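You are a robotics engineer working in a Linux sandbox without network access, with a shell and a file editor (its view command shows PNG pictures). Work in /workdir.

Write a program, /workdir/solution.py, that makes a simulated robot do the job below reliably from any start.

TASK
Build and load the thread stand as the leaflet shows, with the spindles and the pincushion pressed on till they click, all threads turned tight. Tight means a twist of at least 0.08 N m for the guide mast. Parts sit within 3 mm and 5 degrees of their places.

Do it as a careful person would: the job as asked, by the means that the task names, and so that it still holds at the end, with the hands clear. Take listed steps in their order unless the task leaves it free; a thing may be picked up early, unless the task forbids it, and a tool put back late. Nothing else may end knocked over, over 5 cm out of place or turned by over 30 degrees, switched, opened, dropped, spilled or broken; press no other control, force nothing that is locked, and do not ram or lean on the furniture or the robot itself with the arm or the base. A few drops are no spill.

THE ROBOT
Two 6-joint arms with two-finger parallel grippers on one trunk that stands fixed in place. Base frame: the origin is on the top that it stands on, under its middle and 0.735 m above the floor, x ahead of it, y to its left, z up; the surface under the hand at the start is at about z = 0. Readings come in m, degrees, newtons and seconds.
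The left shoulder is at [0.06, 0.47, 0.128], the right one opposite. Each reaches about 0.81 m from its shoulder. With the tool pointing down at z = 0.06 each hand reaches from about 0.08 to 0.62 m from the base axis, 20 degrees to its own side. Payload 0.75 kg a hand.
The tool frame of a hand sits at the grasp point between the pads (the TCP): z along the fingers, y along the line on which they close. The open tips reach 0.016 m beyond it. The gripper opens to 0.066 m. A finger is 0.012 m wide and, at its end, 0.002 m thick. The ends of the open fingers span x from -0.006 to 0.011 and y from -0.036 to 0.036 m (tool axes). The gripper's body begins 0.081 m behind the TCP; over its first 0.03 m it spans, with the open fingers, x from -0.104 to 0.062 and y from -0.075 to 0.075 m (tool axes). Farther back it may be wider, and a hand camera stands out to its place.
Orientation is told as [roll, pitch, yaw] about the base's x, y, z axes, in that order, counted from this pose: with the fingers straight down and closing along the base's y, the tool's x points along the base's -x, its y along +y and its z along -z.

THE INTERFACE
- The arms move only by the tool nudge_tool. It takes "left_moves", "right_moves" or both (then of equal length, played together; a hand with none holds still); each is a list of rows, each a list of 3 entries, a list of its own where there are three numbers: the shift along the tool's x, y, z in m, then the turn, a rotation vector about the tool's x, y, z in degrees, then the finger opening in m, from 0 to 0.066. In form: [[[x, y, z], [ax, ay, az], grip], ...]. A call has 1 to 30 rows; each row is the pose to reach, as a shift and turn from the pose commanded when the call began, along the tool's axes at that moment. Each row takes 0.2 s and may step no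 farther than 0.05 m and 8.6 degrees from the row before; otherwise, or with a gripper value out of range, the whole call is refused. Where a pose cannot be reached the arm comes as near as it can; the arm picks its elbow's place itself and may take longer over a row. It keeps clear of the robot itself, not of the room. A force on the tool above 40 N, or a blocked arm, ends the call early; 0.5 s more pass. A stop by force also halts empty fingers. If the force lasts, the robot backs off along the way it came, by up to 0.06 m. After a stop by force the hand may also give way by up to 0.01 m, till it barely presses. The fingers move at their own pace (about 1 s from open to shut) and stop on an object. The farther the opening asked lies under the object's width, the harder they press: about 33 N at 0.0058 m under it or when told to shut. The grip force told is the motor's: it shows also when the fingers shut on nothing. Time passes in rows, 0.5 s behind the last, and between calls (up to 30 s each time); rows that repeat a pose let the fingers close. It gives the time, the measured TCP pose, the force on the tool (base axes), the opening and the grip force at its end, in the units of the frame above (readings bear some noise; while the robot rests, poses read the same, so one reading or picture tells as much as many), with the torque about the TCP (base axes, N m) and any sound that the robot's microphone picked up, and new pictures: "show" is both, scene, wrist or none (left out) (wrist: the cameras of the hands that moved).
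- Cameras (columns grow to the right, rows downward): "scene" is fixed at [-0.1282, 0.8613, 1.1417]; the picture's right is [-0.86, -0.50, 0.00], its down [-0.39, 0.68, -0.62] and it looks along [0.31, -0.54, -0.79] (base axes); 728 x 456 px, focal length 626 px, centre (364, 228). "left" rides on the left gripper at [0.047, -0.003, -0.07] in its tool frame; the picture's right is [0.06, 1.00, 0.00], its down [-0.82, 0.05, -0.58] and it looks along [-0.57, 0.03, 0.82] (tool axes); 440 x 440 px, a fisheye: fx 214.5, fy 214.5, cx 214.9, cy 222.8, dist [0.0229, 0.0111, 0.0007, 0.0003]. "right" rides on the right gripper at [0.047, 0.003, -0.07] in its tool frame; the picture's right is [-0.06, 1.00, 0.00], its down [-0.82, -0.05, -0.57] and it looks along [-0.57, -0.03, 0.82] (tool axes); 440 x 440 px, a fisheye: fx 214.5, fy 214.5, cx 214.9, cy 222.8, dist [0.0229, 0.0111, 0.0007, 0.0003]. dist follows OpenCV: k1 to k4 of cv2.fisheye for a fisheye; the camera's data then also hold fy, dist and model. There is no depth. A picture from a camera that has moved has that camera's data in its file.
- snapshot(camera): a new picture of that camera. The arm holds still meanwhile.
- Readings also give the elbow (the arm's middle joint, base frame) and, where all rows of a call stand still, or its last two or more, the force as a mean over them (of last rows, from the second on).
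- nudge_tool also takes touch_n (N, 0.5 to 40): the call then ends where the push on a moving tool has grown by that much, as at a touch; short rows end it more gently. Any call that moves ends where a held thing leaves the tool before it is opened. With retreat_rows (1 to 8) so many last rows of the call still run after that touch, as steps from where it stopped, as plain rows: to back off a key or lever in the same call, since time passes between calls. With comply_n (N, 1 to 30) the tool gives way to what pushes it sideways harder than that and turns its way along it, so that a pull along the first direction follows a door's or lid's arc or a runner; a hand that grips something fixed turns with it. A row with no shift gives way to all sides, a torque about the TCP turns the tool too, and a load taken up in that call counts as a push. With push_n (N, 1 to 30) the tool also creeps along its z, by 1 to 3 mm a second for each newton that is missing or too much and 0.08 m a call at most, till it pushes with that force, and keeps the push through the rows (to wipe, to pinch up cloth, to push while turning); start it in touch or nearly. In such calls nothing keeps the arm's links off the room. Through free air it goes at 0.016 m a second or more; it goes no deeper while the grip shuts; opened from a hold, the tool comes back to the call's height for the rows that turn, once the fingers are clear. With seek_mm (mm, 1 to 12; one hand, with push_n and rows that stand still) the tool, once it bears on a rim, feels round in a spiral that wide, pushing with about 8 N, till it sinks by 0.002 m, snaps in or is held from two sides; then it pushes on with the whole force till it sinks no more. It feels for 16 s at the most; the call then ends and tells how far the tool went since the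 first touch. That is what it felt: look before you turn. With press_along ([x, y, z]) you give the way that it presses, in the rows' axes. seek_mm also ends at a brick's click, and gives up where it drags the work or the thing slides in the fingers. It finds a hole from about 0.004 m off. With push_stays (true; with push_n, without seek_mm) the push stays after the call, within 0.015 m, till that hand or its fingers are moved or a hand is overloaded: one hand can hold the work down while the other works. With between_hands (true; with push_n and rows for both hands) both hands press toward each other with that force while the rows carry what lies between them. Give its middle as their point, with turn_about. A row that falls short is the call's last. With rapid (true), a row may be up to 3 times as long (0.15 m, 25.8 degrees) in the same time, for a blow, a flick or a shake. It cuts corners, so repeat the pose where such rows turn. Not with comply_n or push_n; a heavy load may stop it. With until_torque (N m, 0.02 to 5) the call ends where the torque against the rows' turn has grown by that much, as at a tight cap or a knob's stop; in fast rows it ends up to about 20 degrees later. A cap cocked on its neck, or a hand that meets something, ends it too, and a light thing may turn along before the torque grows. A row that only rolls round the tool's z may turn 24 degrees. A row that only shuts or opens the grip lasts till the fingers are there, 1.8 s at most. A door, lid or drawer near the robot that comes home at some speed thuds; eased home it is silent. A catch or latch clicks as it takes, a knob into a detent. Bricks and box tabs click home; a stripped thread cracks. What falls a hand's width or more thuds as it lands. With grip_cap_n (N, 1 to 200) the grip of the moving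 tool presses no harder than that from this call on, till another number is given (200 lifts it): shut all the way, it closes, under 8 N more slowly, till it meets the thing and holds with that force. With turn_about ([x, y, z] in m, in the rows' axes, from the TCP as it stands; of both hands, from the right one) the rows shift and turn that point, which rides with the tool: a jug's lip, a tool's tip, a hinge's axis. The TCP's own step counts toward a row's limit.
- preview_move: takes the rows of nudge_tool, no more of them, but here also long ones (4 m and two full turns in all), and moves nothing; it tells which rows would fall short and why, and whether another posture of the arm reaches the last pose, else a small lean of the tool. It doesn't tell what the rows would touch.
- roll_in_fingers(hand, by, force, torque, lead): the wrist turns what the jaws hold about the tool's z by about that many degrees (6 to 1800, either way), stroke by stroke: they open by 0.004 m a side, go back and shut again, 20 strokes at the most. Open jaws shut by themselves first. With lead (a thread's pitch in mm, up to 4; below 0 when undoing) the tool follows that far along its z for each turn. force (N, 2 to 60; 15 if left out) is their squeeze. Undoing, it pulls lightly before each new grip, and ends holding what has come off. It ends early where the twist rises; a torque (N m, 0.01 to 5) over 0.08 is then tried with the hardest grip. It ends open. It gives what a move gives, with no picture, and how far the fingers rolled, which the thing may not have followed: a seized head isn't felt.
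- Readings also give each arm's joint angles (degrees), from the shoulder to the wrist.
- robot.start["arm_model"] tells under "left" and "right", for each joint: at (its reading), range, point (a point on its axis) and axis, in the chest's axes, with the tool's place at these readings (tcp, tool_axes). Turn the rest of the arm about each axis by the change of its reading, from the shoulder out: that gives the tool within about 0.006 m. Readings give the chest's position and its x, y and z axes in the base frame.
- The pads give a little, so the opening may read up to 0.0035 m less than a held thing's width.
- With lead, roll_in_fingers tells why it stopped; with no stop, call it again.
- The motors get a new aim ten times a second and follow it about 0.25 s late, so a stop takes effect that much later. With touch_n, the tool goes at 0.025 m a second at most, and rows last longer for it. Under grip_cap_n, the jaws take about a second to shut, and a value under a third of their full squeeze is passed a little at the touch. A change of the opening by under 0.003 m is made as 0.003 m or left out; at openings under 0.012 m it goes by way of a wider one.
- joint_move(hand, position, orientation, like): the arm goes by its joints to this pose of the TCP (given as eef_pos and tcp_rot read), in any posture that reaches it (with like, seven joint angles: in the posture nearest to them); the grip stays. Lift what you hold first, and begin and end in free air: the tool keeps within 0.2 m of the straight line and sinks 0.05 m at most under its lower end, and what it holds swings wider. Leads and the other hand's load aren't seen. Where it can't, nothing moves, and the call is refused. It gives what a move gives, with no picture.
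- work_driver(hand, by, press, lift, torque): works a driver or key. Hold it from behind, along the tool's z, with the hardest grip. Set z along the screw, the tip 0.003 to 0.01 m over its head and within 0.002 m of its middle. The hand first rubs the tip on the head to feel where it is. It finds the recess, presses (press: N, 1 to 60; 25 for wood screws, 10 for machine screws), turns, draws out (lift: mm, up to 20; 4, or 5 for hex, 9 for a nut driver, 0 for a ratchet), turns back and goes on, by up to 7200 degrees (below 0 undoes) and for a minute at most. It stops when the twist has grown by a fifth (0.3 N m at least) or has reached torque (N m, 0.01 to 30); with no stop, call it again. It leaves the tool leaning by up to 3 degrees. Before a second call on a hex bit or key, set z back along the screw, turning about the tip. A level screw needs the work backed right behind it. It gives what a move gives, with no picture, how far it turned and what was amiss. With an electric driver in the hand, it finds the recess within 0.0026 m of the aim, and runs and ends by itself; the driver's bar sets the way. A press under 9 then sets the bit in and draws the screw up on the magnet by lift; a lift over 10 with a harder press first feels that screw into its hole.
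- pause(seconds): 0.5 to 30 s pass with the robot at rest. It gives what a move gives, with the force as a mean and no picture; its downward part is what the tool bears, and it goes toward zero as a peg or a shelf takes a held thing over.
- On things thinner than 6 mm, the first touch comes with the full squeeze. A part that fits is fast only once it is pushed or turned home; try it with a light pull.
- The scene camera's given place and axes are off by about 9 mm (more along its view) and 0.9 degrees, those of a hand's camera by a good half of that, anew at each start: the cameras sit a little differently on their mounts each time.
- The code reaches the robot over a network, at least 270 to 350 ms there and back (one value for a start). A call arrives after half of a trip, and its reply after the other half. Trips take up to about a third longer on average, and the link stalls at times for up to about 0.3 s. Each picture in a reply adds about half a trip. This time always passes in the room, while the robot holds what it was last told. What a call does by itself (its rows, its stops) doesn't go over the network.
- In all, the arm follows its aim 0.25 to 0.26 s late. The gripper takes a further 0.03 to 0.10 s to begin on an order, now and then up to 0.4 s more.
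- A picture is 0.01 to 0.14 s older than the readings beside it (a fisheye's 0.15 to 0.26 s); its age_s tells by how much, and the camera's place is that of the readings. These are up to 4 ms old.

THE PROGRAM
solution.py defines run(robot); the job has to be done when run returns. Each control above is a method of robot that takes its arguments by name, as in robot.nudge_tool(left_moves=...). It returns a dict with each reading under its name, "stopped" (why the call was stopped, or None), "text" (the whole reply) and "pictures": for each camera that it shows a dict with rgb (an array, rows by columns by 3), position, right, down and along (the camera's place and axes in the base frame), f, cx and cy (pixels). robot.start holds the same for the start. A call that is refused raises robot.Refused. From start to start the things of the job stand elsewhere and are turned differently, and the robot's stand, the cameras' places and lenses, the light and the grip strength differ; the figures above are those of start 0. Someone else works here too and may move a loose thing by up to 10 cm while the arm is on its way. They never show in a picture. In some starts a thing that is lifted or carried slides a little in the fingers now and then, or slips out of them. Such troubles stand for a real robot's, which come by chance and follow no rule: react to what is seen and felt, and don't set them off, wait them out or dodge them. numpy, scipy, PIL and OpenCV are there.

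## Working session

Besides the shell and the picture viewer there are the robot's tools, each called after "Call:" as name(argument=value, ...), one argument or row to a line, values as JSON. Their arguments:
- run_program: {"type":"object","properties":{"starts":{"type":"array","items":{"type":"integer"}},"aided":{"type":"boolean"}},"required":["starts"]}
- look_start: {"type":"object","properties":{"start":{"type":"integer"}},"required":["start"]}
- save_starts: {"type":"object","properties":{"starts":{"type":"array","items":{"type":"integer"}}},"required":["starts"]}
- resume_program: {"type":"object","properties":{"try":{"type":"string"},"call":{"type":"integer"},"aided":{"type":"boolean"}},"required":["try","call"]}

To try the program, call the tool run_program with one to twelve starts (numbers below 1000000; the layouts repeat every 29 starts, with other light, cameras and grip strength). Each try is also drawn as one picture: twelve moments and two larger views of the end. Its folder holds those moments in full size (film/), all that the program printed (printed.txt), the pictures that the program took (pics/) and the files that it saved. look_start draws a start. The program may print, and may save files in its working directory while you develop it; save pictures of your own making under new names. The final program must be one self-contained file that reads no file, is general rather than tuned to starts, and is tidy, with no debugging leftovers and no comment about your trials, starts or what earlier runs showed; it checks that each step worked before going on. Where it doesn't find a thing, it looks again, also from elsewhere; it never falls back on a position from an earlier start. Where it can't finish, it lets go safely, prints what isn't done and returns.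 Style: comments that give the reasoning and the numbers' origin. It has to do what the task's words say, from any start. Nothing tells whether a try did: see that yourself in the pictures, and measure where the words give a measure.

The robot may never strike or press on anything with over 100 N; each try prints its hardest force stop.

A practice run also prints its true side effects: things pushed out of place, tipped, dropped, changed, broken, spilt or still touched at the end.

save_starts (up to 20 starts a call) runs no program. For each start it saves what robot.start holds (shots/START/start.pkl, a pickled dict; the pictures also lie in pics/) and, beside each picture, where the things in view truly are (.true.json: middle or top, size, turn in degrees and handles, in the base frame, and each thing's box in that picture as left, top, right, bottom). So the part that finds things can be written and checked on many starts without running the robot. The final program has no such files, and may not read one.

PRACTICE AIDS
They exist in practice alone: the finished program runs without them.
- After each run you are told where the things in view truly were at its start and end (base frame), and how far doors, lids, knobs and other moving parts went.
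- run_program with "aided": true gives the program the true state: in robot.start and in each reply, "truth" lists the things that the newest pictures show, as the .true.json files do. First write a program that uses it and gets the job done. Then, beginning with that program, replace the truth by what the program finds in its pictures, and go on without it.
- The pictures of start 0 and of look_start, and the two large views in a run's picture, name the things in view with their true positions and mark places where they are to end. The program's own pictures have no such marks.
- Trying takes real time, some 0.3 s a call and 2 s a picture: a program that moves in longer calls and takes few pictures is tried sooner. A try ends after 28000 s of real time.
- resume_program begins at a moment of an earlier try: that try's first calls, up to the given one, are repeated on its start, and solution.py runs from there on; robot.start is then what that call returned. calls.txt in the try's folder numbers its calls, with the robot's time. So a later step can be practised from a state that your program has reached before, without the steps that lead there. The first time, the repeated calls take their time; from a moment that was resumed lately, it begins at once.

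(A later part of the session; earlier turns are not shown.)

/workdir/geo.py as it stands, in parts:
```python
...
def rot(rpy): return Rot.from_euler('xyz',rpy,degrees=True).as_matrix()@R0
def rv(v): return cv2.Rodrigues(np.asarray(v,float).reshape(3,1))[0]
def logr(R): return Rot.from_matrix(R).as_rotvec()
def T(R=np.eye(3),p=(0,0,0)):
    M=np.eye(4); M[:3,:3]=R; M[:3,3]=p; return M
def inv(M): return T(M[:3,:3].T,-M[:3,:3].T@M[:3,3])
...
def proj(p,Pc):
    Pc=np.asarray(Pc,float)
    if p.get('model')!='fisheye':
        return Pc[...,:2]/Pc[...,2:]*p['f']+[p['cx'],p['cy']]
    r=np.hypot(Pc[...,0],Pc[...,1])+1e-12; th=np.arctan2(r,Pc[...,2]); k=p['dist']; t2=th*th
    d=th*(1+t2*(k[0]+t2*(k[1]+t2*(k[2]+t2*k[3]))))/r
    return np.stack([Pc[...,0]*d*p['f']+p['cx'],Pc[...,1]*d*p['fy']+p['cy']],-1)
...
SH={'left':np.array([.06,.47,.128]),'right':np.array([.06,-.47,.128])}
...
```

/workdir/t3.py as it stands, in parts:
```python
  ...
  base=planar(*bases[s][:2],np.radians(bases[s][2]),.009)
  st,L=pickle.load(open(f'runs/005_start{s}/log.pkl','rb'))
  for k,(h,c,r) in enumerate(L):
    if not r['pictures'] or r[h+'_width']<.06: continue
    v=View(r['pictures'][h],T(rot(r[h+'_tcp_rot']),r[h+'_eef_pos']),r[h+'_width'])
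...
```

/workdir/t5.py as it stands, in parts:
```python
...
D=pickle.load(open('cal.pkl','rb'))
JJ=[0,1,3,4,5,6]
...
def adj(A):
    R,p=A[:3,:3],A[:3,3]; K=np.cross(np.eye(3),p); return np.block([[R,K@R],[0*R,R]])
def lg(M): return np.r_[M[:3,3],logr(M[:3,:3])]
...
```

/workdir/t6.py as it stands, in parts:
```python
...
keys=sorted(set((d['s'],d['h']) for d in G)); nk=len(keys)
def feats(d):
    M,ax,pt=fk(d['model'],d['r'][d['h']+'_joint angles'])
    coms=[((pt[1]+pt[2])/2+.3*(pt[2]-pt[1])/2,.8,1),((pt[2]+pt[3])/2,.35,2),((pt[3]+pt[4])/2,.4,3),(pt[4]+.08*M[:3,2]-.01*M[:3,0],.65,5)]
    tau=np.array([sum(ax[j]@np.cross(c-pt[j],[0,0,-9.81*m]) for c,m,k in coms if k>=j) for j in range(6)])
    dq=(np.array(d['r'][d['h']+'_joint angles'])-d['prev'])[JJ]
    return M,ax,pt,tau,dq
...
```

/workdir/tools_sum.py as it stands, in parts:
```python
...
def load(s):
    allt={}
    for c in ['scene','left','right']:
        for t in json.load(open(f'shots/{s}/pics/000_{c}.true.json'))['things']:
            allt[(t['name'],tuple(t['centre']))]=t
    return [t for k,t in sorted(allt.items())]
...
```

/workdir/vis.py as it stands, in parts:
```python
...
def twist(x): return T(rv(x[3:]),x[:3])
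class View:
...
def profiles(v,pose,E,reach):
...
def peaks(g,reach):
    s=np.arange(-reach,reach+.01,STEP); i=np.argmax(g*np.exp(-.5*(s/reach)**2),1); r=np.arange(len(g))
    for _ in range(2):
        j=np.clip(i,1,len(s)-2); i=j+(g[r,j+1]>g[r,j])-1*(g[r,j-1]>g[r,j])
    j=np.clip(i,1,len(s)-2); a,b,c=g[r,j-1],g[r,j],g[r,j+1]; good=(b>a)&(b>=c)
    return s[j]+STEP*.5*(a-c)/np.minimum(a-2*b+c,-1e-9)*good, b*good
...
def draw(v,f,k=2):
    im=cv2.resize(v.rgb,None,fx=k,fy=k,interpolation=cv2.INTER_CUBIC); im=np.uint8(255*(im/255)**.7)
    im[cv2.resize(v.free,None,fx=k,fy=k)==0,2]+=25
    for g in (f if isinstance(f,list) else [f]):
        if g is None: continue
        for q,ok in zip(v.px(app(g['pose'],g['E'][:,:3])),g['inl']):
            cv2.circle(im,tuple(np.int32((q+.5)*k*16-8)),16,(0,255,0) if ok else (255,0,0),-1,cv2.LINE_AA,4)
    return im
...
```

```bash
cd /workdir
cat > t7.py <<'E'
from t6 import *
def run(mode):
    N=12+24; x=np.zeros(N*nk)
    pri=np.r_[[.04]*6,[.008]*3,[.005]*3,[.02 if 'q' in mode else 1e-7]*6,np.array([1e-7,.003,.005,.05,.05,1e-7])*(1 if 'g' in mode else 1e-6),[.01 if 'c' in mode else 1e-7]*6,[.002 if 'l' in mode else 1e-7]*6]
    ll=0
    for it in range(4):
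        H=np.diag(np.tile(1/pri**2,nk)); b=-H@x; E_=[]; chi=0
        for d in G:
            M,ax,pt,tau,dq=d['F']; k=keys.index((d['s'],d['h']))*N; q=np.radians(np.array(d['r'][d['h']+'_joint angles'])[JJ]-[45,20,70,0,85,45])
            Phi=np.zeros((6,len(x))); Phi[:,k:k+6]=np.eye(6); Phi[:,k+12:k+18]=np.diag(np.sin(q)); Phi[:,k+18:k+24]=np.diag(tau-[0,5,3.3,0,0,0]); Phi[:,k+24:k+30]=np.diag(np.cos(q)-1)
            E=np.eye(4)
            for a,p,qq in zip(ax,pt,Phi@x): R=rv(a*qq); E=E@T(R,p-R@p)
            u=lambda v:v/np.linalg.norm(v)
            Lk=np.c_[np.eye(3),u(pt[2]-pt[1]),u(pt[4]-pt[2]),0*pt[0]]
            E=T(p=Lk@x[k+30:k+36])@E
            C=E@d['cam']@twist(x[k+6:k+12]); Tt=E@d['tool']
            e=lg(inv(Tt)@d['true']@inv(C)@Tt)
            Jq=adj(inv(d['tool']))@np.c_[np.cross(pt,ax),ax].T
            J=Jq@Phi; J[:,k+6:k+12]=adj(inv(Tt)@C); J[:3,k+30:k+36]=Tt[:3,:3].T@Lk
            A=adj(inv(Tt)@d['base']); S=A@np.linalg.inv(d['info'])@A.T+Jq@Jq.T*.0007**2+np.eye(6)*.0002**2
            W=np.linalg.inv(S); chi+=min(e@W@e,40); W/=max(1,np.sqrt(e@W@e/12)) if it else 1
            H+=J.T@W@J; b+=J.T@W@e; E_.append(np.r_[e*np.r_[[1e3]*3,[57.3]*3]])
        x=x+np.linalg.solve(H,b)
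    print(mode,np.array(E_).std(0),chi/len(G)); return x.reshape(nk,-1)
for m in('','q','g','l','qc','gl','qgl','qgcl'): x=run(m)
x=run('qc'); print(np.degrees(x[:,12:18])); print(np.degrees(x[:,24:30]))
E
python3 t7.py
```

```text
 [0.85 1.01 0.77 0.19 0.17 0.09] 20.9387514224947
q [0.82 0.97 0.66 0.19 0.16 0.09] 19.376495686676172
g [0.86 1.   0.64 0.19 0.16 0.09] 19.52492933242252
l [0.52 0.79 0.61 0.17 0.16 0.08] 13.03244538651127
qc [0.8  0.94 0.66 0.19 0.16 0.09] 18.71827735084422
gl [0.51 0.77 0.58 0.16 0.14 0.08] 11.559698982016942
qgl [0.52 0.75 0.58 0.16 0.14 0.07] 10.875604977900727
qgcl [0.51 0.74 0.58 0.16 0.14 0.07] 10.442668097613222
qc [0.8  0.94 0.66 0.19 0.16 0.09] 18.71827735084422
[[-0.24 -0.21 -0.25 -0.18 -0.21 -0.07]
 [-0.18 -0.33 -0.05 -0.11 -0.06  0.05]
 [-0.4   0.12  0.36  0.7   0.5  -0.11]
 [ 0.13  0.03 -0.13  0.04 -0.51  0.06]
 [ 0.24  0.23  0.22 -0.03  0.1   0.09]
 [-0.14  0.03  0.16  0.11  0.29  0.01]
 [-0.12 -0.07 -0.22  0.28  0.07 -0.02]
 [-0.24 -0.65 -0.37 -0.03 -0.03 -0.19]]
[[-0.17  0.29 -0.11 -0.24  0.63 -0.1 ]
 [ 0.08 -0.14 -0.89 -0.31 -0.19 -0.08]
 [-0.33 -0.35  0.36 -0.17 -0.05 -0.07]
 [ 0.11  0.81 -0.53  0.64  1.34 -0.04]
 [ 0.27  0.47 -0.11 -0.23 -0.35 -0.05]
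 [ 0.16 -0.07  0.4   0.23 -0.42  0.13]
 [ 0.17  0.56 -0.32 -0.23  0.01  0.  ]
 [-0.12 -0.6  -0.27 -0.29  0.32  0.34]]
```

```bash
cd /workdir; cat > t8.py <<'E'
from t6 import *
import cv2
run('')
X={(d['s'],d['h']):d['X'] for d in G}
V=[]
for s in(3,21,0,12):
    st,L=pickle.load(open(f'runs/005_start{s}/log.pkl','rb'))
    P=[l for l in L if l[2]['pictures']]
    for i in(22,23,24,48,49,50):
        h,c,r=P[i]; v=View(r['pictures'][h],np.eye(4),r[h+'_width']); v.pose=X[s,h]; v.k=keys.index((s,h)); v.free[:]=255; V.append(v)
        v.pic['cx']-=.2; v.pic['cy']-=.9
# outer A(x,y) at z=.016, C(x,y) at z=-.02 ; tip edge y,z ; inner B(x,y) z=.016, D(x,y) z=-.04
g=np.array([.011,.002,.018,.022, 0,.016, -.001,0,-.012,0, 0])
def outline(g,w):
    E=[]
    for sg in(1,-1):
        m=lambda x,y,z:[x,sg*(y+w/2),z]
        E+=[seg(m(g[0],g[1],.015),m(g[2],g[3],-.02),[0,sg,1],[.33]*3,16),seg(m(.009,g[4],g[5]),m(.001,g[4],g[5]),[0,-sg,0],[.33]*3,5),seg(m(g[6],g[7],.014),m(g[8],g[9],-.04),[0,-sg,0],[.33]*3,20)]
    E=np.vstack(E); return np.c_[E,np.arange(len(E))]
xs=np.zeros((8,6)); X0=[X[k] for k in keys]; sig=np.r_[[.001]*3,[.003]*3]
for it in range(12):
    n_=len(g)+48; H=np.diag(np.r_[np.ones(len(g)-1)/.02**2,1e10,np.tile(1/sig**2,8)]); b=-H@np.r_[0*g,xs.ravel()]; rr=[]
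    for v in V:
        v.pose=X0[v.k]@twist(xs[v.k]); E=outline(g,v.width); reach=max(3,24-it*4)
        uv,n,gr,_=profiles(v,np.eye(4),E,reach); d,stn=peaks(gr,reach)
        F=lambda g,x:(proj(v.pic,app(inv(X0[v.k]@twist(x)),outline(g,v.width)[:,:3]))*n).sum(1)+g[-1]*1e3
        f0=F(g,xs[v.k]); J=np.zeros((len(d),n_)); d=d-g[-1]*1e3
        for k in range(len(g)): J[:,k]=(F(g+np.eye(len(g))[k]*1e-6,xs[v.k])-f0)/1e-6
        for k in range(6): J[:,len(g)+6*v.k+k]=(F(g,xs[v.k]+np.eye(6)[k]*1e-6)-f0)/1e-6
        w=(stn>.06)/(1+(d/(reach/4))**2)**2/.5**2; H+=(J.T*w)@J; b+=(J.T*w)@d; rr.append(np.sqrt((w*d*d).sum()/w.sum()))
        v.f=dict(pose=np.eye(4),E=E,inl=(abs(d)<.7)&(stn>.06))
    dx=np.linalg.solve(H,b); g=g+dx[:len(g)]; xs=xs+dx[len(g):].reshape(8,6); print(g*1e3,np.mean(rr))
print(np.c_[xs[:,:3]*1e3,np.degrees(xs[:,3:])])
ims=[draw(v,v.f,2)[260:700] for v in V[::4]]
cv2.imwrite('v/m.png',np.vstack([np.hstack(ims[i:i+2]) for i in(0,2,4)])[:,:,::-1])
E
python3 t8.py
```

```text
 [0.85 1.   0.78 0.19 0.17 0.09 0.22 0.33 0.59 0.27 0.4  0.3 ] [0. 0. 0. 0. 0. 0. 0. 0. 0. 0. 0. 0. 0. 0. 0. 0. 0. 0.]
[  7.58   5.18  15.59  17.84   0.11  15.83  -2.2    0.32 -19.66   4.44  -0.  ] 3.414694943626293
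[  8.19   2.64  15.25  18.18   0.14  15.91  -2.47   0.44 -21.42   5.5   -0.  ] 0.7615954902766194
[  8.28   2.25  15.25  18.04   0.12  15.85  -2.41   0.4  -21.58   5.57  -0.01] 0.2938255361449807
[  8.27   2.25  15.27  18.     0.13  15.86  -2.27   0.33 -21.59   5.58  -0.01] 0.19317455260572183
[  8.27   2.27  15.27  18.     0.13  15.86  -2.17   0.28 -21.61   5.59  -0.01] 0.15118122925877808
[  8.27   2.27  15.27  17.99   0.12  15.85  -2.12   0.26 -21.6    5.59  -0.01] 0.1350755045164866
[  8.27   2.27  15.27  17.99   0.12  15.84  -2.11   0.25 -21.59   5.59  -0.01] 0.13006042851255015
[  8.27   2.27  15.27  17.99   0.12  15.84  -2.1    0.25 -21.59   5.58  -0.01] 0.13000559103973333
[  8.27   2.27  15.27  17.99   0.12  15.84  -2.1    0.25 -21.59   5.58  -0.01] 0.1301520323084204
[  8.27   2.27  15.27  17.99   0.12  15.84  -2.1    0.25 -21.59   5.58  -0.01] 0.13016298858516204
[  8.27   2.27  15.27  17.99   0.12  15.84  -2.1    0.25 -21.59   5.58  -0.01] 0.13018888381867333
[  8.27   2.27  15.27  17.99   0.12  15.84  -2.1    0.25 -21.59   5.58  -0.01] 0.13025731193401266
[[ 0.93  0.5  -0.58 -0.    0.22 -0.1 ]
 [ 1.34 -0.32 -0.4   0.12 -0.17 -0.07]
 [-0.28 -1.84  0.64 -0.05  0.4  -0.15]
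 [-0.08  1.92  0.38  0.05 -0.04  0.05]
 [-0.86 -0.    0.45 -0.03  0.07  0.37]
 [ 0.63  0.11 -0.09 -0.1  -0.23  0.1 ]
 [-1.13 -0.28  0.05 -0.09  0.15  0.2 ]
 [ 1.68 -0.33 -0.59 -0.01 -0.14 -0.28]]
```

View /workdir/v/m.png

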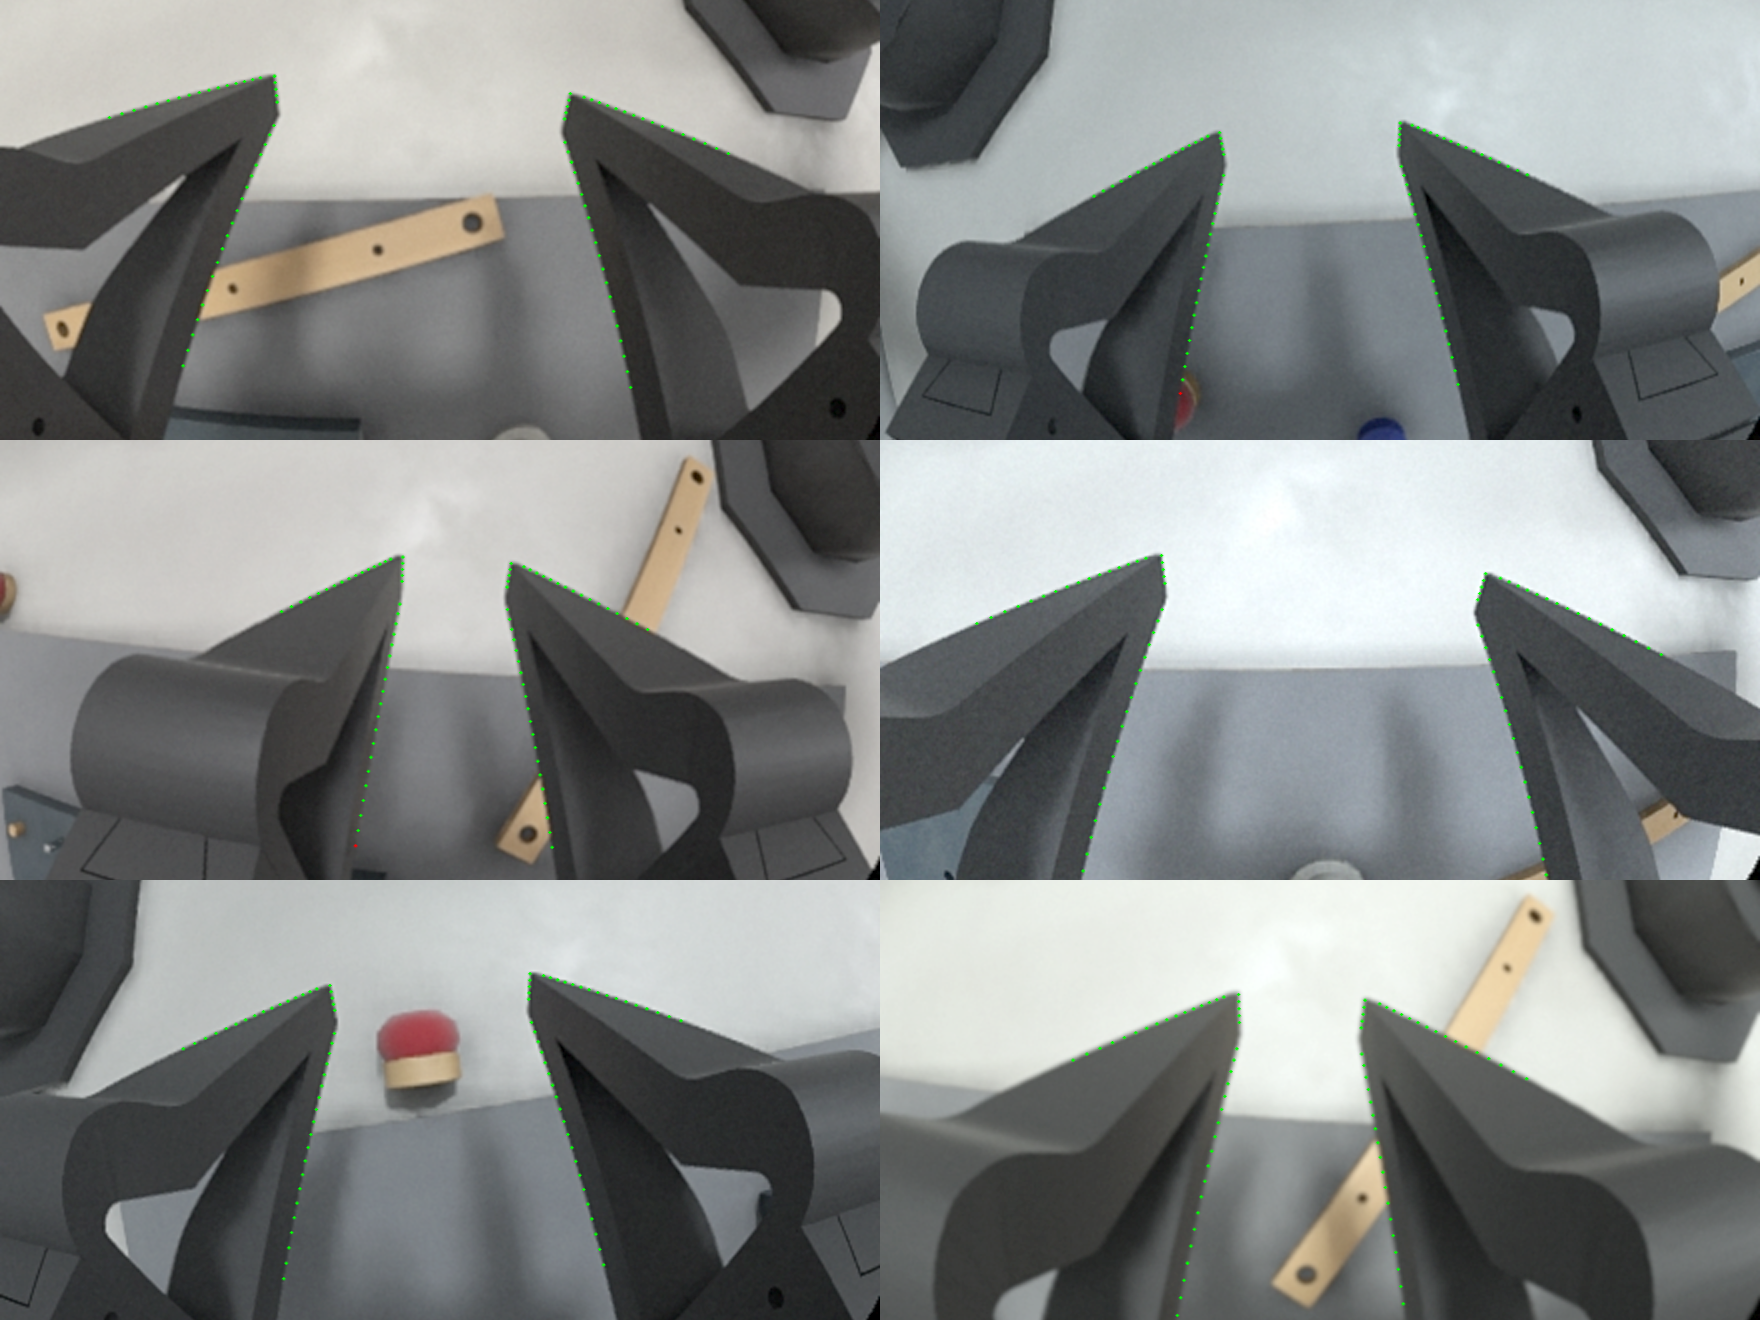

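```bash
cd /workdir
cat >> geo.py <<'E'
U=np.hypot(.3,.06); BEND=np.arctan2(.06,.3)
def Ry(a): return rv([0,a,0])
def Rz(a): return rv([0,0,a])
def fk6(h,q):
    s=1 if h=='right' else -1
    R=Rz(s*q[0]); p=SH[h]; ax=[np.array([0,0,s]),R[:,1]]; pt=[p,p]
    R=R@Ry(q[1]); p=p+R@[.06,0,.3]; ax.append(R[:,1]); pt.append(p)
    R=R@Ry(q[2]); p=p+R@[0,0,.3]; ax.append(s*R[:,2]); pt.append(p)
    R=R@Rz(s*q[3]); ax.append(R[:,1]); pt.append(p)
    R=R@Ry(q[4]); ax.append(s*R[:,2]); pt.append(p)
    R=R@Rz(s*q[5]); return T(R,p+.2*R[:,2]),np.array(ax,float),np.array(pt)
def ik6(h,M):
    s=1 if h=='right' else -1
    w=M[:3,3]-.2*M[:3,2]-SH[h]; d=min(np.linalg.norm(w),U+.2999)
    q1=np.arctan2(w[1],w[0]); q3=np.arccos((d*d-U*U-.09)/(.6*U))+BEND
    q2=np.arctan2(np.hypot(w[0],w[1]),w[2])-np.arccos((d*d+U*U-.09)/(2*U*d))-BEND
    W=(Rz(q1)@Ry(q2+q3)).T@M[:3,:3]
    return np.array([s*q1,q2,q3,s*np.arctan2(W[1,2],W[0,2]),np.arccos(W[2,2]),s*np.arctan2(W[2,1],-W[2,0])])
E
python3 - <<'E'
import pickle,numpy as np
from geo import *
np.set_printoptions(precision=2,suppress=True,linewidth=220)
JJ=[0,1,3,4,5,6]
st,L=pickle.load(open('runs/005_start12/log.pkl','rb'))
prev={h:np.array(st[h+'_joint angles'])[JJ] for h in SH}
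for h,c,r in L[:31]:
    q=np.array(r[h+'_joint angles'])[JJ]; M=T(rot(r[h+'_tcp_rot']),r[h+'_eef_pos'])
    qi=np.degrees(ik6(h,M)); qc=np.degrees(ik6(h,c)); _,ax,pt=fk6(h,np.radians(qi))
    F=np.array(r[h+'_mean force']); tq=np.array(r[h+'_wrist_torque']); tau=[a@(np.cross(M[:3,3]-p,F)+tq) for a,p in zip(ax,pt)]
    print(h[0],'%.2f'%abs(qi-q).max(),np.round(q-prev[h]).astype(int),qc-qi,np.array(tau),(M[:3,3]-c[:3,3])*1e3); prev[h]=q
E
```

```text
r 0.07 [-19 -34  35   0  -1 -19] [ 0.16 -0.78  0.73 -0.13 -0.34  0.55] [ 0.03 -0.07 -1.58  0.03 -1.09  0.05] [2.4 1.3 0.7]
l 0.56 [ 20  11 -18 -14  -4   8] [-0.31 -1.29  2.96  0.07 -2.18  0.9 ] [-0.18  1.2   1.92  0.15  2.01 -0.06] [-3.3   0.15  2.05]
l 0.17 [  2 -24  66  -8 -48 -37] [-0.05 -0.72  0.23 -0.78 -1.05  0.79] [ 0.58  0.37 -2.44 -0.1  -1.67  0.04] [-2.23  2.37 -6.7 ]
l 0.13 [-3 -9 -2  5 31 97] [-0.05 -0.88  0.26  0.05 -0.9   0.78] [ 0.15  1.54  0.51  0.27 -0.44 -0.02] [-0.46  1.17 -4.63]
l 0.16 [ -24   -3   -7   18    8 -104] [-0.11 -0.05  0.64  0.04 -1.29  0.19] [-0.03  0.67  2.34 -0.09  1.42  0.  ] [-1.94  1.32  3.04]
l 0.16 [  6   4  14  11 -14  -7] [ 0.16  0.75  0.54  0.3  -1.34 -0.14] [ 0.03 -0.92 -0.79  0.02  0.15 -0.03] [0.59 2.61 7.99]
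l 0.12 [-18 -13   9   1   9  -6] [-0.17 -0.8   0.82  0.05 -0.72  0.  ] [-0.28  0.16 -2.15  0.14 -1.74  0.02] [ 0.89 -1.65 -0.26]
l 0.09 [ 22  27 -34 -20 -10  74] [-0.04  0.04  0.53 -0.15 -1.3   0.7 ] [-0.28  0.86  2.48  0.14  1.72  0.01] [-1.84  1.71  2.77]
l 0.04 [  1   0  -1  -4  -6 -32] [ 0.23 -0.31  0.73 -0.34 -1.75  0.53] [-0.44  0.28  1.23 -0.04  1.05  0.04] [-0.4   3.53 -0.11]
l 0.20 [  2 -35  31   7  10 -45] [ 0.51 -0.65  1.22  0.12 -1.17  0.48] [ 0.1   0.01 -1.83 -0.05 -1.45  0.01] [3.72 0.54 2.55]
l 0.14 [-20 -13  26  14 -21 -58] [ 0.35 -0.46  1.2  -0.08 -1.67  0.32] [ 0.02 -0.13 -1.96  0.16 -0.96  0.  ] [0.98 0.61 3.42]
l 0.17 [ 24  44 -53 -29  18 139] [-0.04  0.3   0.08 -0.24 -0.82  0.77] [-0.59  0.7   2.54  0.27  1.63  0.01] [-1.99  2.15  2.52]
l 0.09 [-33 -26  21  19   8 -70] [ 0.05 -1.17  0.9  -0.05 -0.99  0.09] [ 0.05  0.66 -0.66 -0.01 -1.05  0.  ] [ 1.63 -0.9  -2.53]
l 0.08 [ 36  34 -30   1   0  65] [ 0.04  0.62 -0.86 -0.06 -0.44  0.69] [ 0.13  1.    2.83  0.    1.88 -0.02] [-1.66  4.57  0.99]
l 0.19 [-33  -7  -5   1  11 -67] [-0.01 -0.34  0.98  0.08 -1.18  0.16] [-0.06  0.86  2.69 -0.1   1.84  0.04] [-0.65  0.73  2.23]
l 0.11 [ 31   9 -15   4  17  34] [-0.21 -0.48  1.2   0.44 -1.28  0.15] [ 0.42  1.15  2.62  0.04  1.93 -0.  ] [-0.61  0.93  2.04]
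l 0.18 [  7  -2  12 -21 -25  45] [ 0.01 -0.06  1.11 -0.03 -1.44  0.61] [-0.06 -0.74 -0.   -0.05  0.6   0.02] [-0.48  1.69  5.1 ]
l 0.18 [ -18   -9   20   20  -26 -123] [-0.05 -0.03  0.32 -0.13 -1.3   0.13] [ 0.1   0.97  2.39 -0.05  1.35 -0.01] [-2.52  1.91  0.23]
l 0.12 [11  0  0 -2 21 67] [ 0.01 -0.67  0.95  0.4  -1.17  0.33] [-0.09  0.04 -0.5  -0.07 -0.59  0.02] [ 1.38  0.54 -0.43]
l 0.18 [  4   6 -19 -13   3 -16] [-0.17 -0.04  0.72 -0.22 -1.49  0.23] [-0.56  1.02  2.87  0.12  2.27 -0.01] [-3.07  2.1   2.84]
l 0.17 [-23 -55  71  14 -26  -1] [ 0.39 -0.18  0.75 -0.11 -1.3   0.69] [ 0.09 -0.15 -1.79  0.08 -0.84 -0.01] [0.47 1.71 2.46]
l 0.14 [ 22  57 -63 -11  12  61] [ 0.06  0.37 -0.45 -0.21 -0.63  0.71] [-0.36  0.89  2.59  0.13  1.75  0.01] [-1.4   3.69  0.31]
l 0.13 [-23 -27  25   2   4 -50] [-0.01 -1.32  1.15 -0.13 -1.04  0.21] [ 0.33  0.05 -2.35  0.06 -1.92 -0.01] [ 1.49 -2.21 -3.37]
l 0.10 [ 5 -7  9 22 19 24] [ 0.19 -0.68  1.01  0.36 -0.79  0.24] [-0.4   0.07 -2.06 -0.   -1.63 -0.02] [ 3.2 -0.4  1.2]
l 0.09 [ -7  13   9  11  -4 -13] [ 0.08  0.68  0.62  0.54 -1.37 -0.11] [ 0.03 -0.56 -0.47  0.13  0.41  0.02] [0.7 2.4 7. ]
l 0.12 [0 0 0 0 0 0] [ 0.08  0.68  0.56  0.54 -1.31 -0.08] [ 0.01 -0.67 -0.54  0.21  0.41  0.04] [0.6 2.5 6.7]
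l 0.15 [0 0 0 0 0 0] [ 0.09  0.65  0.42  0.45 -1.08 -0.15] [-0.12 -0.49 -0.76  0.18  0.13 -0.  ] [0.5 2.3 5.8]
l 0.11 [0 0 0 0 0 0] [ 0.06  0.61  0.42  0.51 -1.1  -0.16] [-0.03 -0.45 -0.68  0.15  0.12  0.01] [0.4 2.4 5.6]
l 0.12 [0 0 0 0 0 0] [ 0.06  0.62  0.37  0.51 -1.06 -0.14] [ 0.03 -0.39 -0.26  0.2   0.24  0.02] [0.3 2.5 5.4]
l 0.12 [0 0 0 0 0 0] [ 0.07  0.62  0.34  0.52 -1.04 -0.13] [-0.   -0.29 -0.08  0.1   0.28  0.02] [0.3 2.6 5.3]
l 0.13 [0 0 0 0 0 0] [ 0.13  0.61  0.25  0.44 -1.01 -0.11] [ 0.04 -0.23  0.01  0.08  0.13  0.01] [0.2 2.8 5. ]
```

```bash
cd /workdir; cat > solution.py <<'E'
import numpy as np, pickle, time, os, sys
sys.path.insert(0,'/workdir')
from geo import *
np.set_printoptions(precision=2,suppress=True,linewidth=220)
LOG=[]
def run(robot):
    h='left'; st=robot.start
    cmd=T(rot([0,0,0]),st[h+'_eef_pos'])
    def go(poses,tag='',**k):
        nonlocal cmd
        rows=[]
        for M in poses:
            D=inv(cmd)@M; rows.append([list(D[:3,3]),list(np.degrees(logr(D[:3,:3]))),.066])
        t=time.time(); r=robot.nudge_tool(left_moves=rows,**k); cmd=poses[-1]; rep(r,tag+' %.1fs'%(time.time()-t)); return r
    def rep(r,tag):
        M=T(rot(r[h+'_tcp_rot']),r[h+'_eef_pos']); LOG.append((tag,cmd,r))
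        print(tag,r['t'],'cmd',cmd[:3,3]*1e3,'err',(M[:3,3]-cmd[:3,3])*1e3,np.degrees(ik6(h,M)-ik6(h,cmd)),r[h+'_ft_force'],r['stopped'] or '')
    def line(M,n): 
        D=inv(cmd)@M; return [cmd@T(rv(logr(D[:3,:3])*(i+1)/n),D[:3,3]*(i+1)/n) for i in range(n)]
    P=T(rot([0,0,0]),[.34,.1,.12])
    go(line(P,6),'go')
    for i in range(3): rep(robot.pause(seconds=2),'pause')
    for ax in range(3):
        for d in(1,1,1,2,-1,-1,-1,-1,-2,-4,4):
            go([T(p=np.eye(3)[ax]*d*1e-3)@cmd]*2,'step %d %d'%(ax,d))
    for j in range(6):
        for d in(3,-3,-3,3):
            q=ik6(h,cmd); q[j]+=np.radians(d); go(line(fk6(h,q)[0],2),'joint %d %d'%(j,d))
    for k in range(3):
        go(line(T(p=np.roll([.03,-.02,-.02],k))@P,3),'away')
        q=ik6(h,P)
        go(line(P,3)+[fk6(h,q+np.radians([.6,1,1,1,1,1])*np.array([1,1,-1,1,1,1])*a*(-1)**i)[0] for i,a in enumerate(np.linspace(1,0,8)) for _ in range(2)],'degauss')
    pickle.dump(LOG,open('log.pkl','wb'))
E
```

```text
(no output)
```

Call:
run_program(
  starts=[3],
)

```text
start 3: the program ran to its end; ended at 103 s after 67 calls; force stops 0; side effects: none; picture: runs/006_start3/film.png
truly, at the start (base frame, m): thread stand base middle [0.38, 0.05, 0.024], turned -90.0 degrees; cone holder middle [0.405, 0.416, 0.024], turned 72.0 degrees; quilting thread cone middle [0.451, -0.47, 0.033], turned 84.0 degrees; large metal bobbin middle [0.327, -0.177, 0.015], turned 62.0 degrees; cone holder middle [0.342, 0.257, 0.024], turned -73.0 degrees; quilting thread cone middle [0.511, 0.086, 0.042], turned 54.0 degrees; large metal bobbin middle [0.358, -0.294, 0.015], turned -152.0 degrees; cone holder middle [0.531, 0.435, 0.024], turned -178.0 degrees; quilting thread cone middle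 [0.497, -0.316, 0.042], turned 164.0 degrees; large metal bobbin middle [0.359, -0.368, 0.015], turned 177.0 degrees; thread guide bar middle [0.249, 0.126, 0.014], turned 105.0 degrees; steel spindle middle [0.47, 0.375, 0.058], turned 90.0 degrees; steel spindle middle [0.47, 0.33, 0.058], turned 90.0 degrees; steel spindle middle [0.47, 0.285, 0.058], turned 90.0 degrees; guide mast middle [0.47, 0.42, 0.088], turned 90.0 degrees; guide mast middle [0.47, 0.24, 0.088], turned 90.0 degrees
truly, at the end (base frame, m): thread stand base middle [0.38, 0.05, 0.024], turned -90.0 degrees; cone holder middle [0.405, 0.416, 0.024], turned 72.0 degrees; quilting thread cone middle [0.451, -0.47, 0.033], turned 84.0 degrees; large metal bobbin middle [0.327, -0.177, 0.015], turned 62.0 degrees; cone holder middle [0.342, 0.257, 0.024], turned -73.0 degrees; quilting thread cone middle [0.511, 0.086, 0.042], turned 54.0 degrees; large metal bobbin middle [0.358, -0.294, 0.015], turned -152.0 degrees; cone holder middle [0.531, 0.435, 0.024], turned -178.0 degrees; quilting thread cone middle [0.497, -0.316, 0.042], turned 164.0 degrees; large metal bobbin middle [0.359, -0.368, 0.015], turned 177.0 degrees; thread guide bar middle [0.249, 0.126, 0.014], turned 105.0 degrees; steel spindle middle [0.47, 0.375, 0.058], turned 90.0 degrees; steel spindle middle [0.47, 0.33, 0.058], turned 90.0 degrees; steel spindle middle [0.47, 0.285, 0.058], turned 90.0 degrees; guide mast middle [0.47, 0.42, 0.088], turned 90.0 degrees; guide mast middle [0.47, 0.24, 0.088], turned 90.0 degrees
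cmd [339.  99. 119.] err [-1.4  3.   0.8] [-0.1  -0.13  0.06  0.04  0.85 -0.11] [-4.5, 6.7, -1.5] 
joint 2 -3 0.7s 67.1 cmd [347.02  88.33 134.71] err [-1.02  2.67  1.59] [-0.08 -0.1  -0.17 -0.03  0.99 -0.1 ] [-5.2, 7.0, -2.4] 
joint 2 3 0.6s 68.4 cmd [339.  99. 119.] err [ 1.6 -0.5  5.7] [-0.09  0.1  -1.26 -0.06  1.25 -0.08] [-1.1, 1.9, 1.9] 
joint 3 3 0.6s 69.6 cmd [330.85  92.8  119.26] err [1.65 0.4  4.94] [-0.08  0.11 -1.14 -0.27  1.29 -0.07] [0.0, 1.0, 1.4] 
joint 3 -3 0.9s 70.9 cmd [339.  99. 119.] err [-1.1  1.2  1.8] [-0.06  0.13 -0.55  0.18  1.18 -0.1 ] [2.8, -3.3, 3.2] 
joint 3 -3 0.7s 72.2 cmd [347.21 105.11 119.26] err [-1.31  1.09  1.64] [-0.03  0.15 -0.57  0.2   1.21 -0.15] [0.6, -0.7, 1.1] 
joint 3 3 0.7s 73.5 cmd [339.  99. 119.] err [-0.7  2.   1.9] [ 0.03  0.09 -0.51 -0.25  1.24 -0.03] [-3.6, 4.4, -0.2] 
joint 4 3 0.7s 74.9 cmd [332.71 107.37 119.27] err [-0.21  0.43 -0.27] [ 0.06  0.18 -0.22 -0.16  0.42  0.04] [2.4, -2.9, 0.4] 
joint 4 -3 0.9s 76.2 cmd [339.  99. 119.] err [-2.5  2.8 -0.3] [ 0.05  0.21 -0.27 -0.02  1.42  0.04] [-2.0, 3.2, -1.3] 
joint 4 -3 0.7s 77.5 cmd [345.29  90.63 119.27] err [-3.09  3.77 -0.57] [ 0.02  0.18 -0.22  0.02  1.68  0.  ] [-3.6, 3.8, -1.4] 
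joint 4 3 0.7s 78.7 cmd [339.  99. 119.] err [-1.8  1.9 -0.3] [ 0.04  0.19 -0.24 -0.01  1.05 -0.36] [-3.7, 5.2, -1.6] 
joint 5 3 0.7s 80.0 cmd [339.  99. 119.] err [-1.9  1.9 -0.2] [ 0.05  0.23 -0.32 -0.01  1.17 -0.45] [0.7, -1.2, 0.5] 
joint 5 -3 0.9s 81.4 cmd [339.  99. 119.] err [-1.9  1.8 -0.2] [ 0.05  0.19 -0.26  0.    1.07  0.25] [0.4, -0.6, 0.1] 
joint 5 -3 0.7s 82.6 cmd [339.  99. 119.] err [-1.7  1.6 -0.3] [ 0.04  0.19 -0.25  0.01  0.97  0.14] [-2.9, 3.0, -1.5] 
joint 5 3 0.6s 83.9 cmd [339.  99. 119.] err [-2.1  1.9  0.7] [ 0.03  0.15 -0.37  0.07  1.28 -0.28] [-2.2, 2.2, -0.7] 
away 0.7s 85.4 cmd [370.  80. 100.] err [-2.8  1.7  2.7] [ 0.11 -0.35  0.06  0.07  0.85 -0.01] [-6.7, 7.7, -1.2] 
degauss 2.5s 90.0 cmd [340. 100. 120.] err [-1.6  1.6 -2.6] [ 0.05  0.61 -0.44 -0.03  1.2  -0.05] [-3.2, 4.9, -2.1] 
away 0.8s 91.5 cmd [320. 130. 100.] err [-0.9  0.  -3.7] [ 0.06  1.2  -1.06  0.08  1.56 -0.28] [6.2, -7.6, -0.4] 
degauss 2.5s 96.2 cmd [340. 100. 120.] err [-1.2  0.7 -4.5] [ 0.05  0.92 -0.57  0.05  1.07 -0.27] [-1.4, 2.2, -2.8] 
away 0.8s 97.7 cmd [320.  80. 150.] err [-0.3  2.7 -5.5] [-0.19  0.83 -0.23  0.09  1.04 -0.61] [-0.4, 2.3, -3.6] 
degauss 2.6s 102.3 cmd [340. 100. 120.] err [-0.8  1.3 -4.9] [-0.05  0.99 -0.6   0.07  1.17 -0.27] [0.9, -0.8, -1.9]
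```

```bash
cd /workdir; cat $(ls -d runs/* | tail -1)/printed.txt
```

```text
go 1.0s 1.9 cmd [340. 100. 120.] err [-1.  -0.2  0.4] [ 0.08  0.63 -1.07  0.07  1.5  -0.24] [3.0, -4.5, 2.6] 
pause 4.8 cmd [340. 100. 120.] err [-1.2  0.2 -0.3] [ 0.07  0.57 -0.84  0.07  1.33 -0.25] [3.0, -4.1, 1.3] 
pause 7.7 cmd [340. 100. 120.] err [-1.3  0.3 -0.5] [ 0.08  0.55 -0.77  0.07  1.28 -0.24] [1.8, -2.4, 1.7] 
pause 10.6 cmd [340. 100. 120.] err [-1.3  0.4 -0.6] [ 0.07  0.54 -0.73  0.07  1.25 -0.25] [1.9, -2.4, 1.2] 
step 0 1 0.6s 11.9 cmd [341. 100. 120.] err [-2.3  0.4 -0.6] [ 0.17  0.42 -0.55  0.07  1.18 -0.15] [-2.6, 1.8, -0.8] 
step 0 1 0.7s 13.1 cmd [342. 100. 120.] err [-1.4  0.6  0.8] [ 0.07  0.34 -0.7   0.05  1.27 -0.24] [-5.0, 6.2, -2.2] 
step 0 1 0.9s 14.4 cmd [343. 100. 120.] err [-2.3  0.5  0.9] [ 0.17  0.25 -0.56  0.05  1.24 -0.15] [-3.3, 4.9, -1.6] 
step 0 2 0.6s 15.6 cmd [345. 100. 120.] err [-3.3  1.2  1.4] [ 0.19 -0.06 -0.17  0.11  1.07 -0.14] [-4.0, 4.1, -1.4] 
step 0 -1 0.6s 16.9 cmd [344. 100. 120.] err [-2.2  1.1  1.5] [ 0.09  0.08 -0.42  0.11  1.18 -0.24] [-3.9, 4.6, -1.2] 
step 0 -1 0.6s 18.1 cmd [343. 100. 120.] err [-1.1  1.   1.5] [-0.01  0.23 -0.66  0.11  1.27 -0.34] [0.1, 1.3, 0.8] 
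step 0 -1 0.9s 19.5 cmd [342. 100. 120.] err [-0.2  1.1  1.4] [-0.11  0.33 -0.79  0.11  1.3  -0.43] [2.1, -3.2, 2.6] 
step 0 -1 0.7s 20.7 cmd [341. 100. 120.] err [0.1 0.9 0.3] [-0.1   0.5  -0.84  0.05  1.27 -0.41] [3.2, -3.7, 2.0] 
step 0 -2 0.7s 22.0 cmd [339. 100. 120.] err [ 0.2  1.9 -2.4] [-0.17  0.71 -0.65  0.03  1.22 -0.49] [4.5, -6.0, 1.0] 
step 0 -4 0.7s 23.3 cmd [335. 100. 120.] err [ 0.   2.5 -7.1] [-0.23  1.18 -0.46  0.11  1.12 -0.57] [6.5, -8.1, 0.0] 
step 0 4 1.0s 24.6 cmd [339. 100. 120.] err [-2.7  1.9 -4.9] [ 0.1   0.67 -0.09  0.07  0.98 -0.23] [-2.3, 2.1, -2.7] 
step 1 1 0.7s 25.9 cmd [339. 101. 120.] err [-2.1  1.3 -4.5] [ 0.06  0.76 -0.31  0.13  1.03 -0.28] [0.3, 0.4, -1.5] 
step 1 1 0.6s 27.1 cmd [339. 102. 120.] err [-1.6  0.6 -4.3] [ 0.06  0.92 -0.6   0.13  1.16 -0.28] [2.0, -3.5, -0.4] 
step 1 1 0.7s 28.4 cmd [339. 103. 120.] err [-1.2 -0.  -4.4] [ 0.06  1.07 -0.81  0.13  1.23 -0.27] [5.1, -7.5, 0.4] 
step 1 2 0.9s 29.6 cmd [339. 105. 120.] err [-1.8 -0.2 -6.1] [ 0.15  1.35 -0.91  0.1   1.41 -0.18] [6.0, -8.5, 0.8] 
step 1 -1 0.7s 30.9 cmd [339. 104. 120.] err [-1.8  0.8 -5.9] [ 0.08  1.18 -0.7   0.1   1.35 -0.26] [1.8, -3.3, -2.2] 
step 1 -1 0.6s 32.2 cmd [339. 103. 120.] err [-1.7  1.8 -5.6] [-0.04  0.97 -0.42  0.16  1.21 -0.38] [-0.6, 0.6, -2.0] 
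step 1 -1 0.6s 33.5 cmd [339. 102. 120.] err [-1.3  2.5 -5.4] [-0.09  0.86 -0.29  0.08  1.13 -0.42] [-1.1, 0.7, -3.6] 
step 1 -1 0.8s 34.8 cmd [339. 101. 120.] err [-0.9  2.7 -3.8] [-0.17  0.65 -0.28  0.12  1.11 -0.5 ] [-2.5, 2.6, -3.1] 
step 1 -2 0.6s 36.0 cmd [339.  99. 120.] err [ 0.1  3.3 -1.7] [-0.32  0.34 -0.2   0.15  0.98 -0.65] [-3.1, 5.0, -2.1] 
step 1 -4 0.6s 37.3 cmd [339.  95. 120.] err [-0.5  3.7  1.3] [-0.26 -0.22  0.09  0.1   0.82 -0.49] [-4.7, 5.7, -2.1] 
step 1 4 0.6s 38.5 cmd [339.  99. 120.] err [-0.9  1.  -0.4] [-0.04  0.43 -0.6   0.14  1.15 -0.37] [1.9, -5.0, 2.0] 
step 2 1 0.8s 39.8 cmd [339.  99. 121.] err [-0.9  1.2 -1.5] [-0.06  0.44 -0.41  0.13  0.94 -0.39] [2.0, -3.9, 1.6] 
step 2 1 0.6s 41.1 cmd [339.  99. 122.] err [-1.1  1.6 -2.3] [-0.08  0.49 -0.32  0.15  0.95 -0.41] [0.4, -0.2, -1.2] 
step 2 1 0.7s 42.3 cmd [339.  99. 123.] err [-1.1  1.6 -3.1] [-0.08  0.52 -0.21  0.15  0.81 -0.41] [0.2, 1.0, -0.9] 
step 2 2 0.6s 43.6 cmd [339.  99. 125.] err [-1.6  2.1 -3.8] [-0.05  0.56 -0.13  0.11  0.92 -0.37] [-2.5, 2.9, -3.1] 
step 2 -1 0.8s 44.9 cmd [339.  99. 124.] err [-1.5  2.  -2.6] [-0.05  0.54 -0.34  0.11  1.14 -0.38] [0.1, 0.5, -1.3] 
step 2 -1 0.6s 46.2 cmd [339.  99. 123.] err [-1.5  1.9 -1.5] [-0.04  0.51 -0.51  0.11  1.34 -0.37] [1.3, -0.3, -0.5] 
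step 2 -1 0.7s 47.5 cmd [339.  99. 122.] err [-1.1  1.5 -0.6] [-0.07  0.43 -0.56  0.15  1.25 -0.4 ] [1.7, -1.7, 1.7] 
step 2 -1 0.7s 48.8 cmd [339.  99. 121.] err [-1.1  1.4  0.4] [-0.06  0.41 -0.72  0.15  1.43 -0.4 ] [1.3, -1.0, 1.2] 
step 2 -2 0.8s 50.1 cmd [339.  99. 119.] err [-0.3  0.4  2.2] [-0.08  0.34 -0.96  0.18  1.38 -0.41] [2.0, -2.1, 2.3] 
step 2 -4 0.6s 51.4 cmd [339.  99. 115.] err [-0.8  0.8  3. ] [-0.02  0.13 -0.79  0.1   1.36 -0.34] [2.4, -2.5, 2.3] 
step 2 4 0.7s 52.7 cmd [339.  99. 119.] err [-1.2  1.5 -1. ] [-0.02  0.4  -0.43  0.07  1.09 -0.34] [-2.2, 4.7, -2.4] 
joint 0 3 0.6s 53.9 cmd [319.2   84.91 119.  ] err [-1.7   1.79 -0.8 ] [-0.01  0.23 -0.2   0.14  0.95 -0.24] [2.6, -2.0, 0.3] 
joint 0 -3 0.9s 55.2 cmd [339.  99. 119.] err [-1.7  1.4 -0.8] [ 0.01  0.29 -0.3   0.14  0.99 -0.33] [-1.7, 2.3, -1.3] 
joint 0 -3 0.7s 56.5 cmd [358.03 114.11 119.  ] err [-2.83 -0.11 -0.7 ] [ 0.28  0.38 -0.46 -0.01  1.08 -0.22] [1.6, -0.2, 0.0] 
joint 0 3 0.7s 57.8 cmd [339.  99. 119.] err [-1.2  1.5 -0.9] [-0.09  0.38 -0.42  0.22  1.08 -0.23] [3.4, -3.9, 1.7] 
joint 1 3 0.6s 59.1 cmd [338.33  99.88  94.72] err [-1.03  1.62  3.68] [-0.04 -0.27 -0.26  0.05  0.96 -0.1 ] [-2.1, 1.8, 3.1] 
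joint 1 -3 1.0s 60.4 cmd [339.  99. 119.] err [ -1.    2.4 -10.5] [-0.12  1.49 -0.29  0.09  1.   -0.26] [2.7, -3.7, -2.0] 
joint 1 -3 0.8s 61.9 cmd [338.9   99.13 143.31] err [-1.    2.27 -9.71] [-0.09  1.42 -0.36  0.04  1.22 -0.2 ] [3.5, -5.6, -1.3] 
joint 1 3 0.7s 63.2 cmd [339.  99. 119.] err [-1.   1.8  5.3] [-0.08 -0.48 -0.27  0.1   0.96 -0.2 ] [-2.4, 2.1, 0.7] 
joint 2 3 0.6s 64.4 cmd [330.49 110.31 104.01] err [0.01 0.59 4.79] [-0.09 -0.19 -0.63  0.09  1.02 -0.15] [0.2, -0.7, 2.5] 
joint 2 -3 0.9s 65.8 cmd [339.  99. 119.] err [-1.4  3.   0.8] [-0.1  -0.13  0.06  0.04  0.85 -0.11] [-4.5, 6.7, -1.5] 
joint 2 -3 0.7s 67.1 cmd [347.02  88.33 134.71] err [-1.02  2.67  1.59] [-0.08 -0.1  -0.17 -0.03  0.99 -0.1 ] [-5.2, 7.0, -2.4] 
joint 2 3 0.6s 68.4 cmd [339.  99. 119.] err [ 1.6 -0.5  5.7] [-0.09  0.1  -1.26 -0.06  1.25 -0.08] [-1.1, 1.9, 1.9] 
joint 3 3 0.6s 69.6 cmd [330.85  92.8  119.26] err [1.65 0.4  4.94] [-0.08  0.11 -1.14 -0.27  1.29 -0.07] [0.0, 1.0, 1.4] 
joint 3 -3 0.9s 70.9 cmd [339.  99. 119.] err [-1.1  1.2  1.8] [-0.06  0.13 -0.55  0.18  1.18 -0.1 ] [2.8, -3.3, 3.2] 
joint 3 -3 0.7s 72.2 cmd [347.21 105.11 119.26] err [-1.31  1.09  1.64] [-0.03  0.15 -0.57  0.2   1.21 -0.15] [0.6, -0.7, 1.1] 
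joint 3 3 0.7s 73.5 cmd [339.  99. 119.] err [-0.7  2.   1.9] [ 0.03  0.09 -0.51 -0.25  1.24 -0.03] [-3.6, 4.4, -0.2] 
joint 4 3 0.7s 74.9 cmd [332.71 107.37 119.27] err [-0.21  0.43 -0.27] [ 0.06  0.18 -0.22 -0.16  0.42  0.04] [2.4, -2.9, 0.4] 
joint 4 -3 0.9s 76.2 cmd [339.  99. 119.] err [-2.5  2.8 -0.3] [ 0.05  0.21 -0.27 -0.02  1.42  0.04] [-2.0, 3.2, -1.3] 
joint 4 -3 0.7s 77.5 cmd [345.29  90.63 119.27] err [-3.09  3.77 -0.57] [ 0.02  0.18 -0.22  0.02  1.68  0.  ] [-3.6, 3.8, -1.4] 
joint 4 3 0.7s 78.7 cmd [339.  99. 119.] err [-1.8  1.9 -0.3] [ 0.04  0.19 -0.24 -0.01  1.05 -0.36] [-3.7, 5.2, -1.6] 
joint 5 3 0.7s 80.0 cmd [339.  99. 119.] err [-1.9  1.9 -0.2] [ 0.05  0.23 -0.32 -0.01  1.17 -0.45] [0.7, -1.2, 0.5] 
joint 5 -3 0.9s 81.4 cmd [339.  99. 119.] err [-1.9  1.8 -0.2] [ 0.05  0.19 -0.26  0.    1.07  0.25] [0.4, -0.6, 0.1] 
joint 5 -3 0.7s 82.6 cmd [339.  99. 119.] err [-1.7  1.6 -0.3] [ 0.04  0.19 -0.25  0.01  0.97  0.14] [-2.9, 3.0, -1.5] 
joint 5 3 0.6s 83.9 cmd [339.  99. 119.] err [-2.1  1.9  0.7] [ 0.03  0.15 -0.37  0.07  1.28 -0.28] [-2.2, 2.2, -0.7] 
away 0.7s 85.4 cmd [370.  80. 100.] err [-2.8  1.7  2.7] [ 0.11 -0.35  0.06  0.07  0.85 -0.01] [-6.7, 7.7, -1.2] 
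degauss 2.5s 90.0 cmd [340. 100. 120.] err [-1.6  1.6 -2.6] [ 0.05  0.61 -0.44 -0.03  1.2  -0.05] [-3.2, 4.9, -2.1] 
away 0.8s 91.5 cmd [320. 130. 100.] err [-0.9  0.  -3.7] [ 0.06  1.2  -1.06  0.08  1.56 -0.28] [6.2, -7.6, -0.4] 
degauss 2.5s 96.2 cmd [340. 100. 120.] err [-1.2  0.7 -4.5] [ 0.05  0.92 -0.57  0.05  1.07 -0.27] [-1.4, 2.2, -2.8] 
away 0.8s 97.7 cmd [320.  80. 150.] err [-0.3  2.7 -5.5] [-0.19  0.83 -0.23  0.09  1.04 -0.61] [-0.4, 2.3, -3.6] 
degauss 2.6s 102.3 cmd [340. 100. 120.] err [-0.8  1.3 -4.9] [-0.05  0.99 -0.6   0.07  1.17 -0.27] [0.9, -0.8, -1.9] 
```

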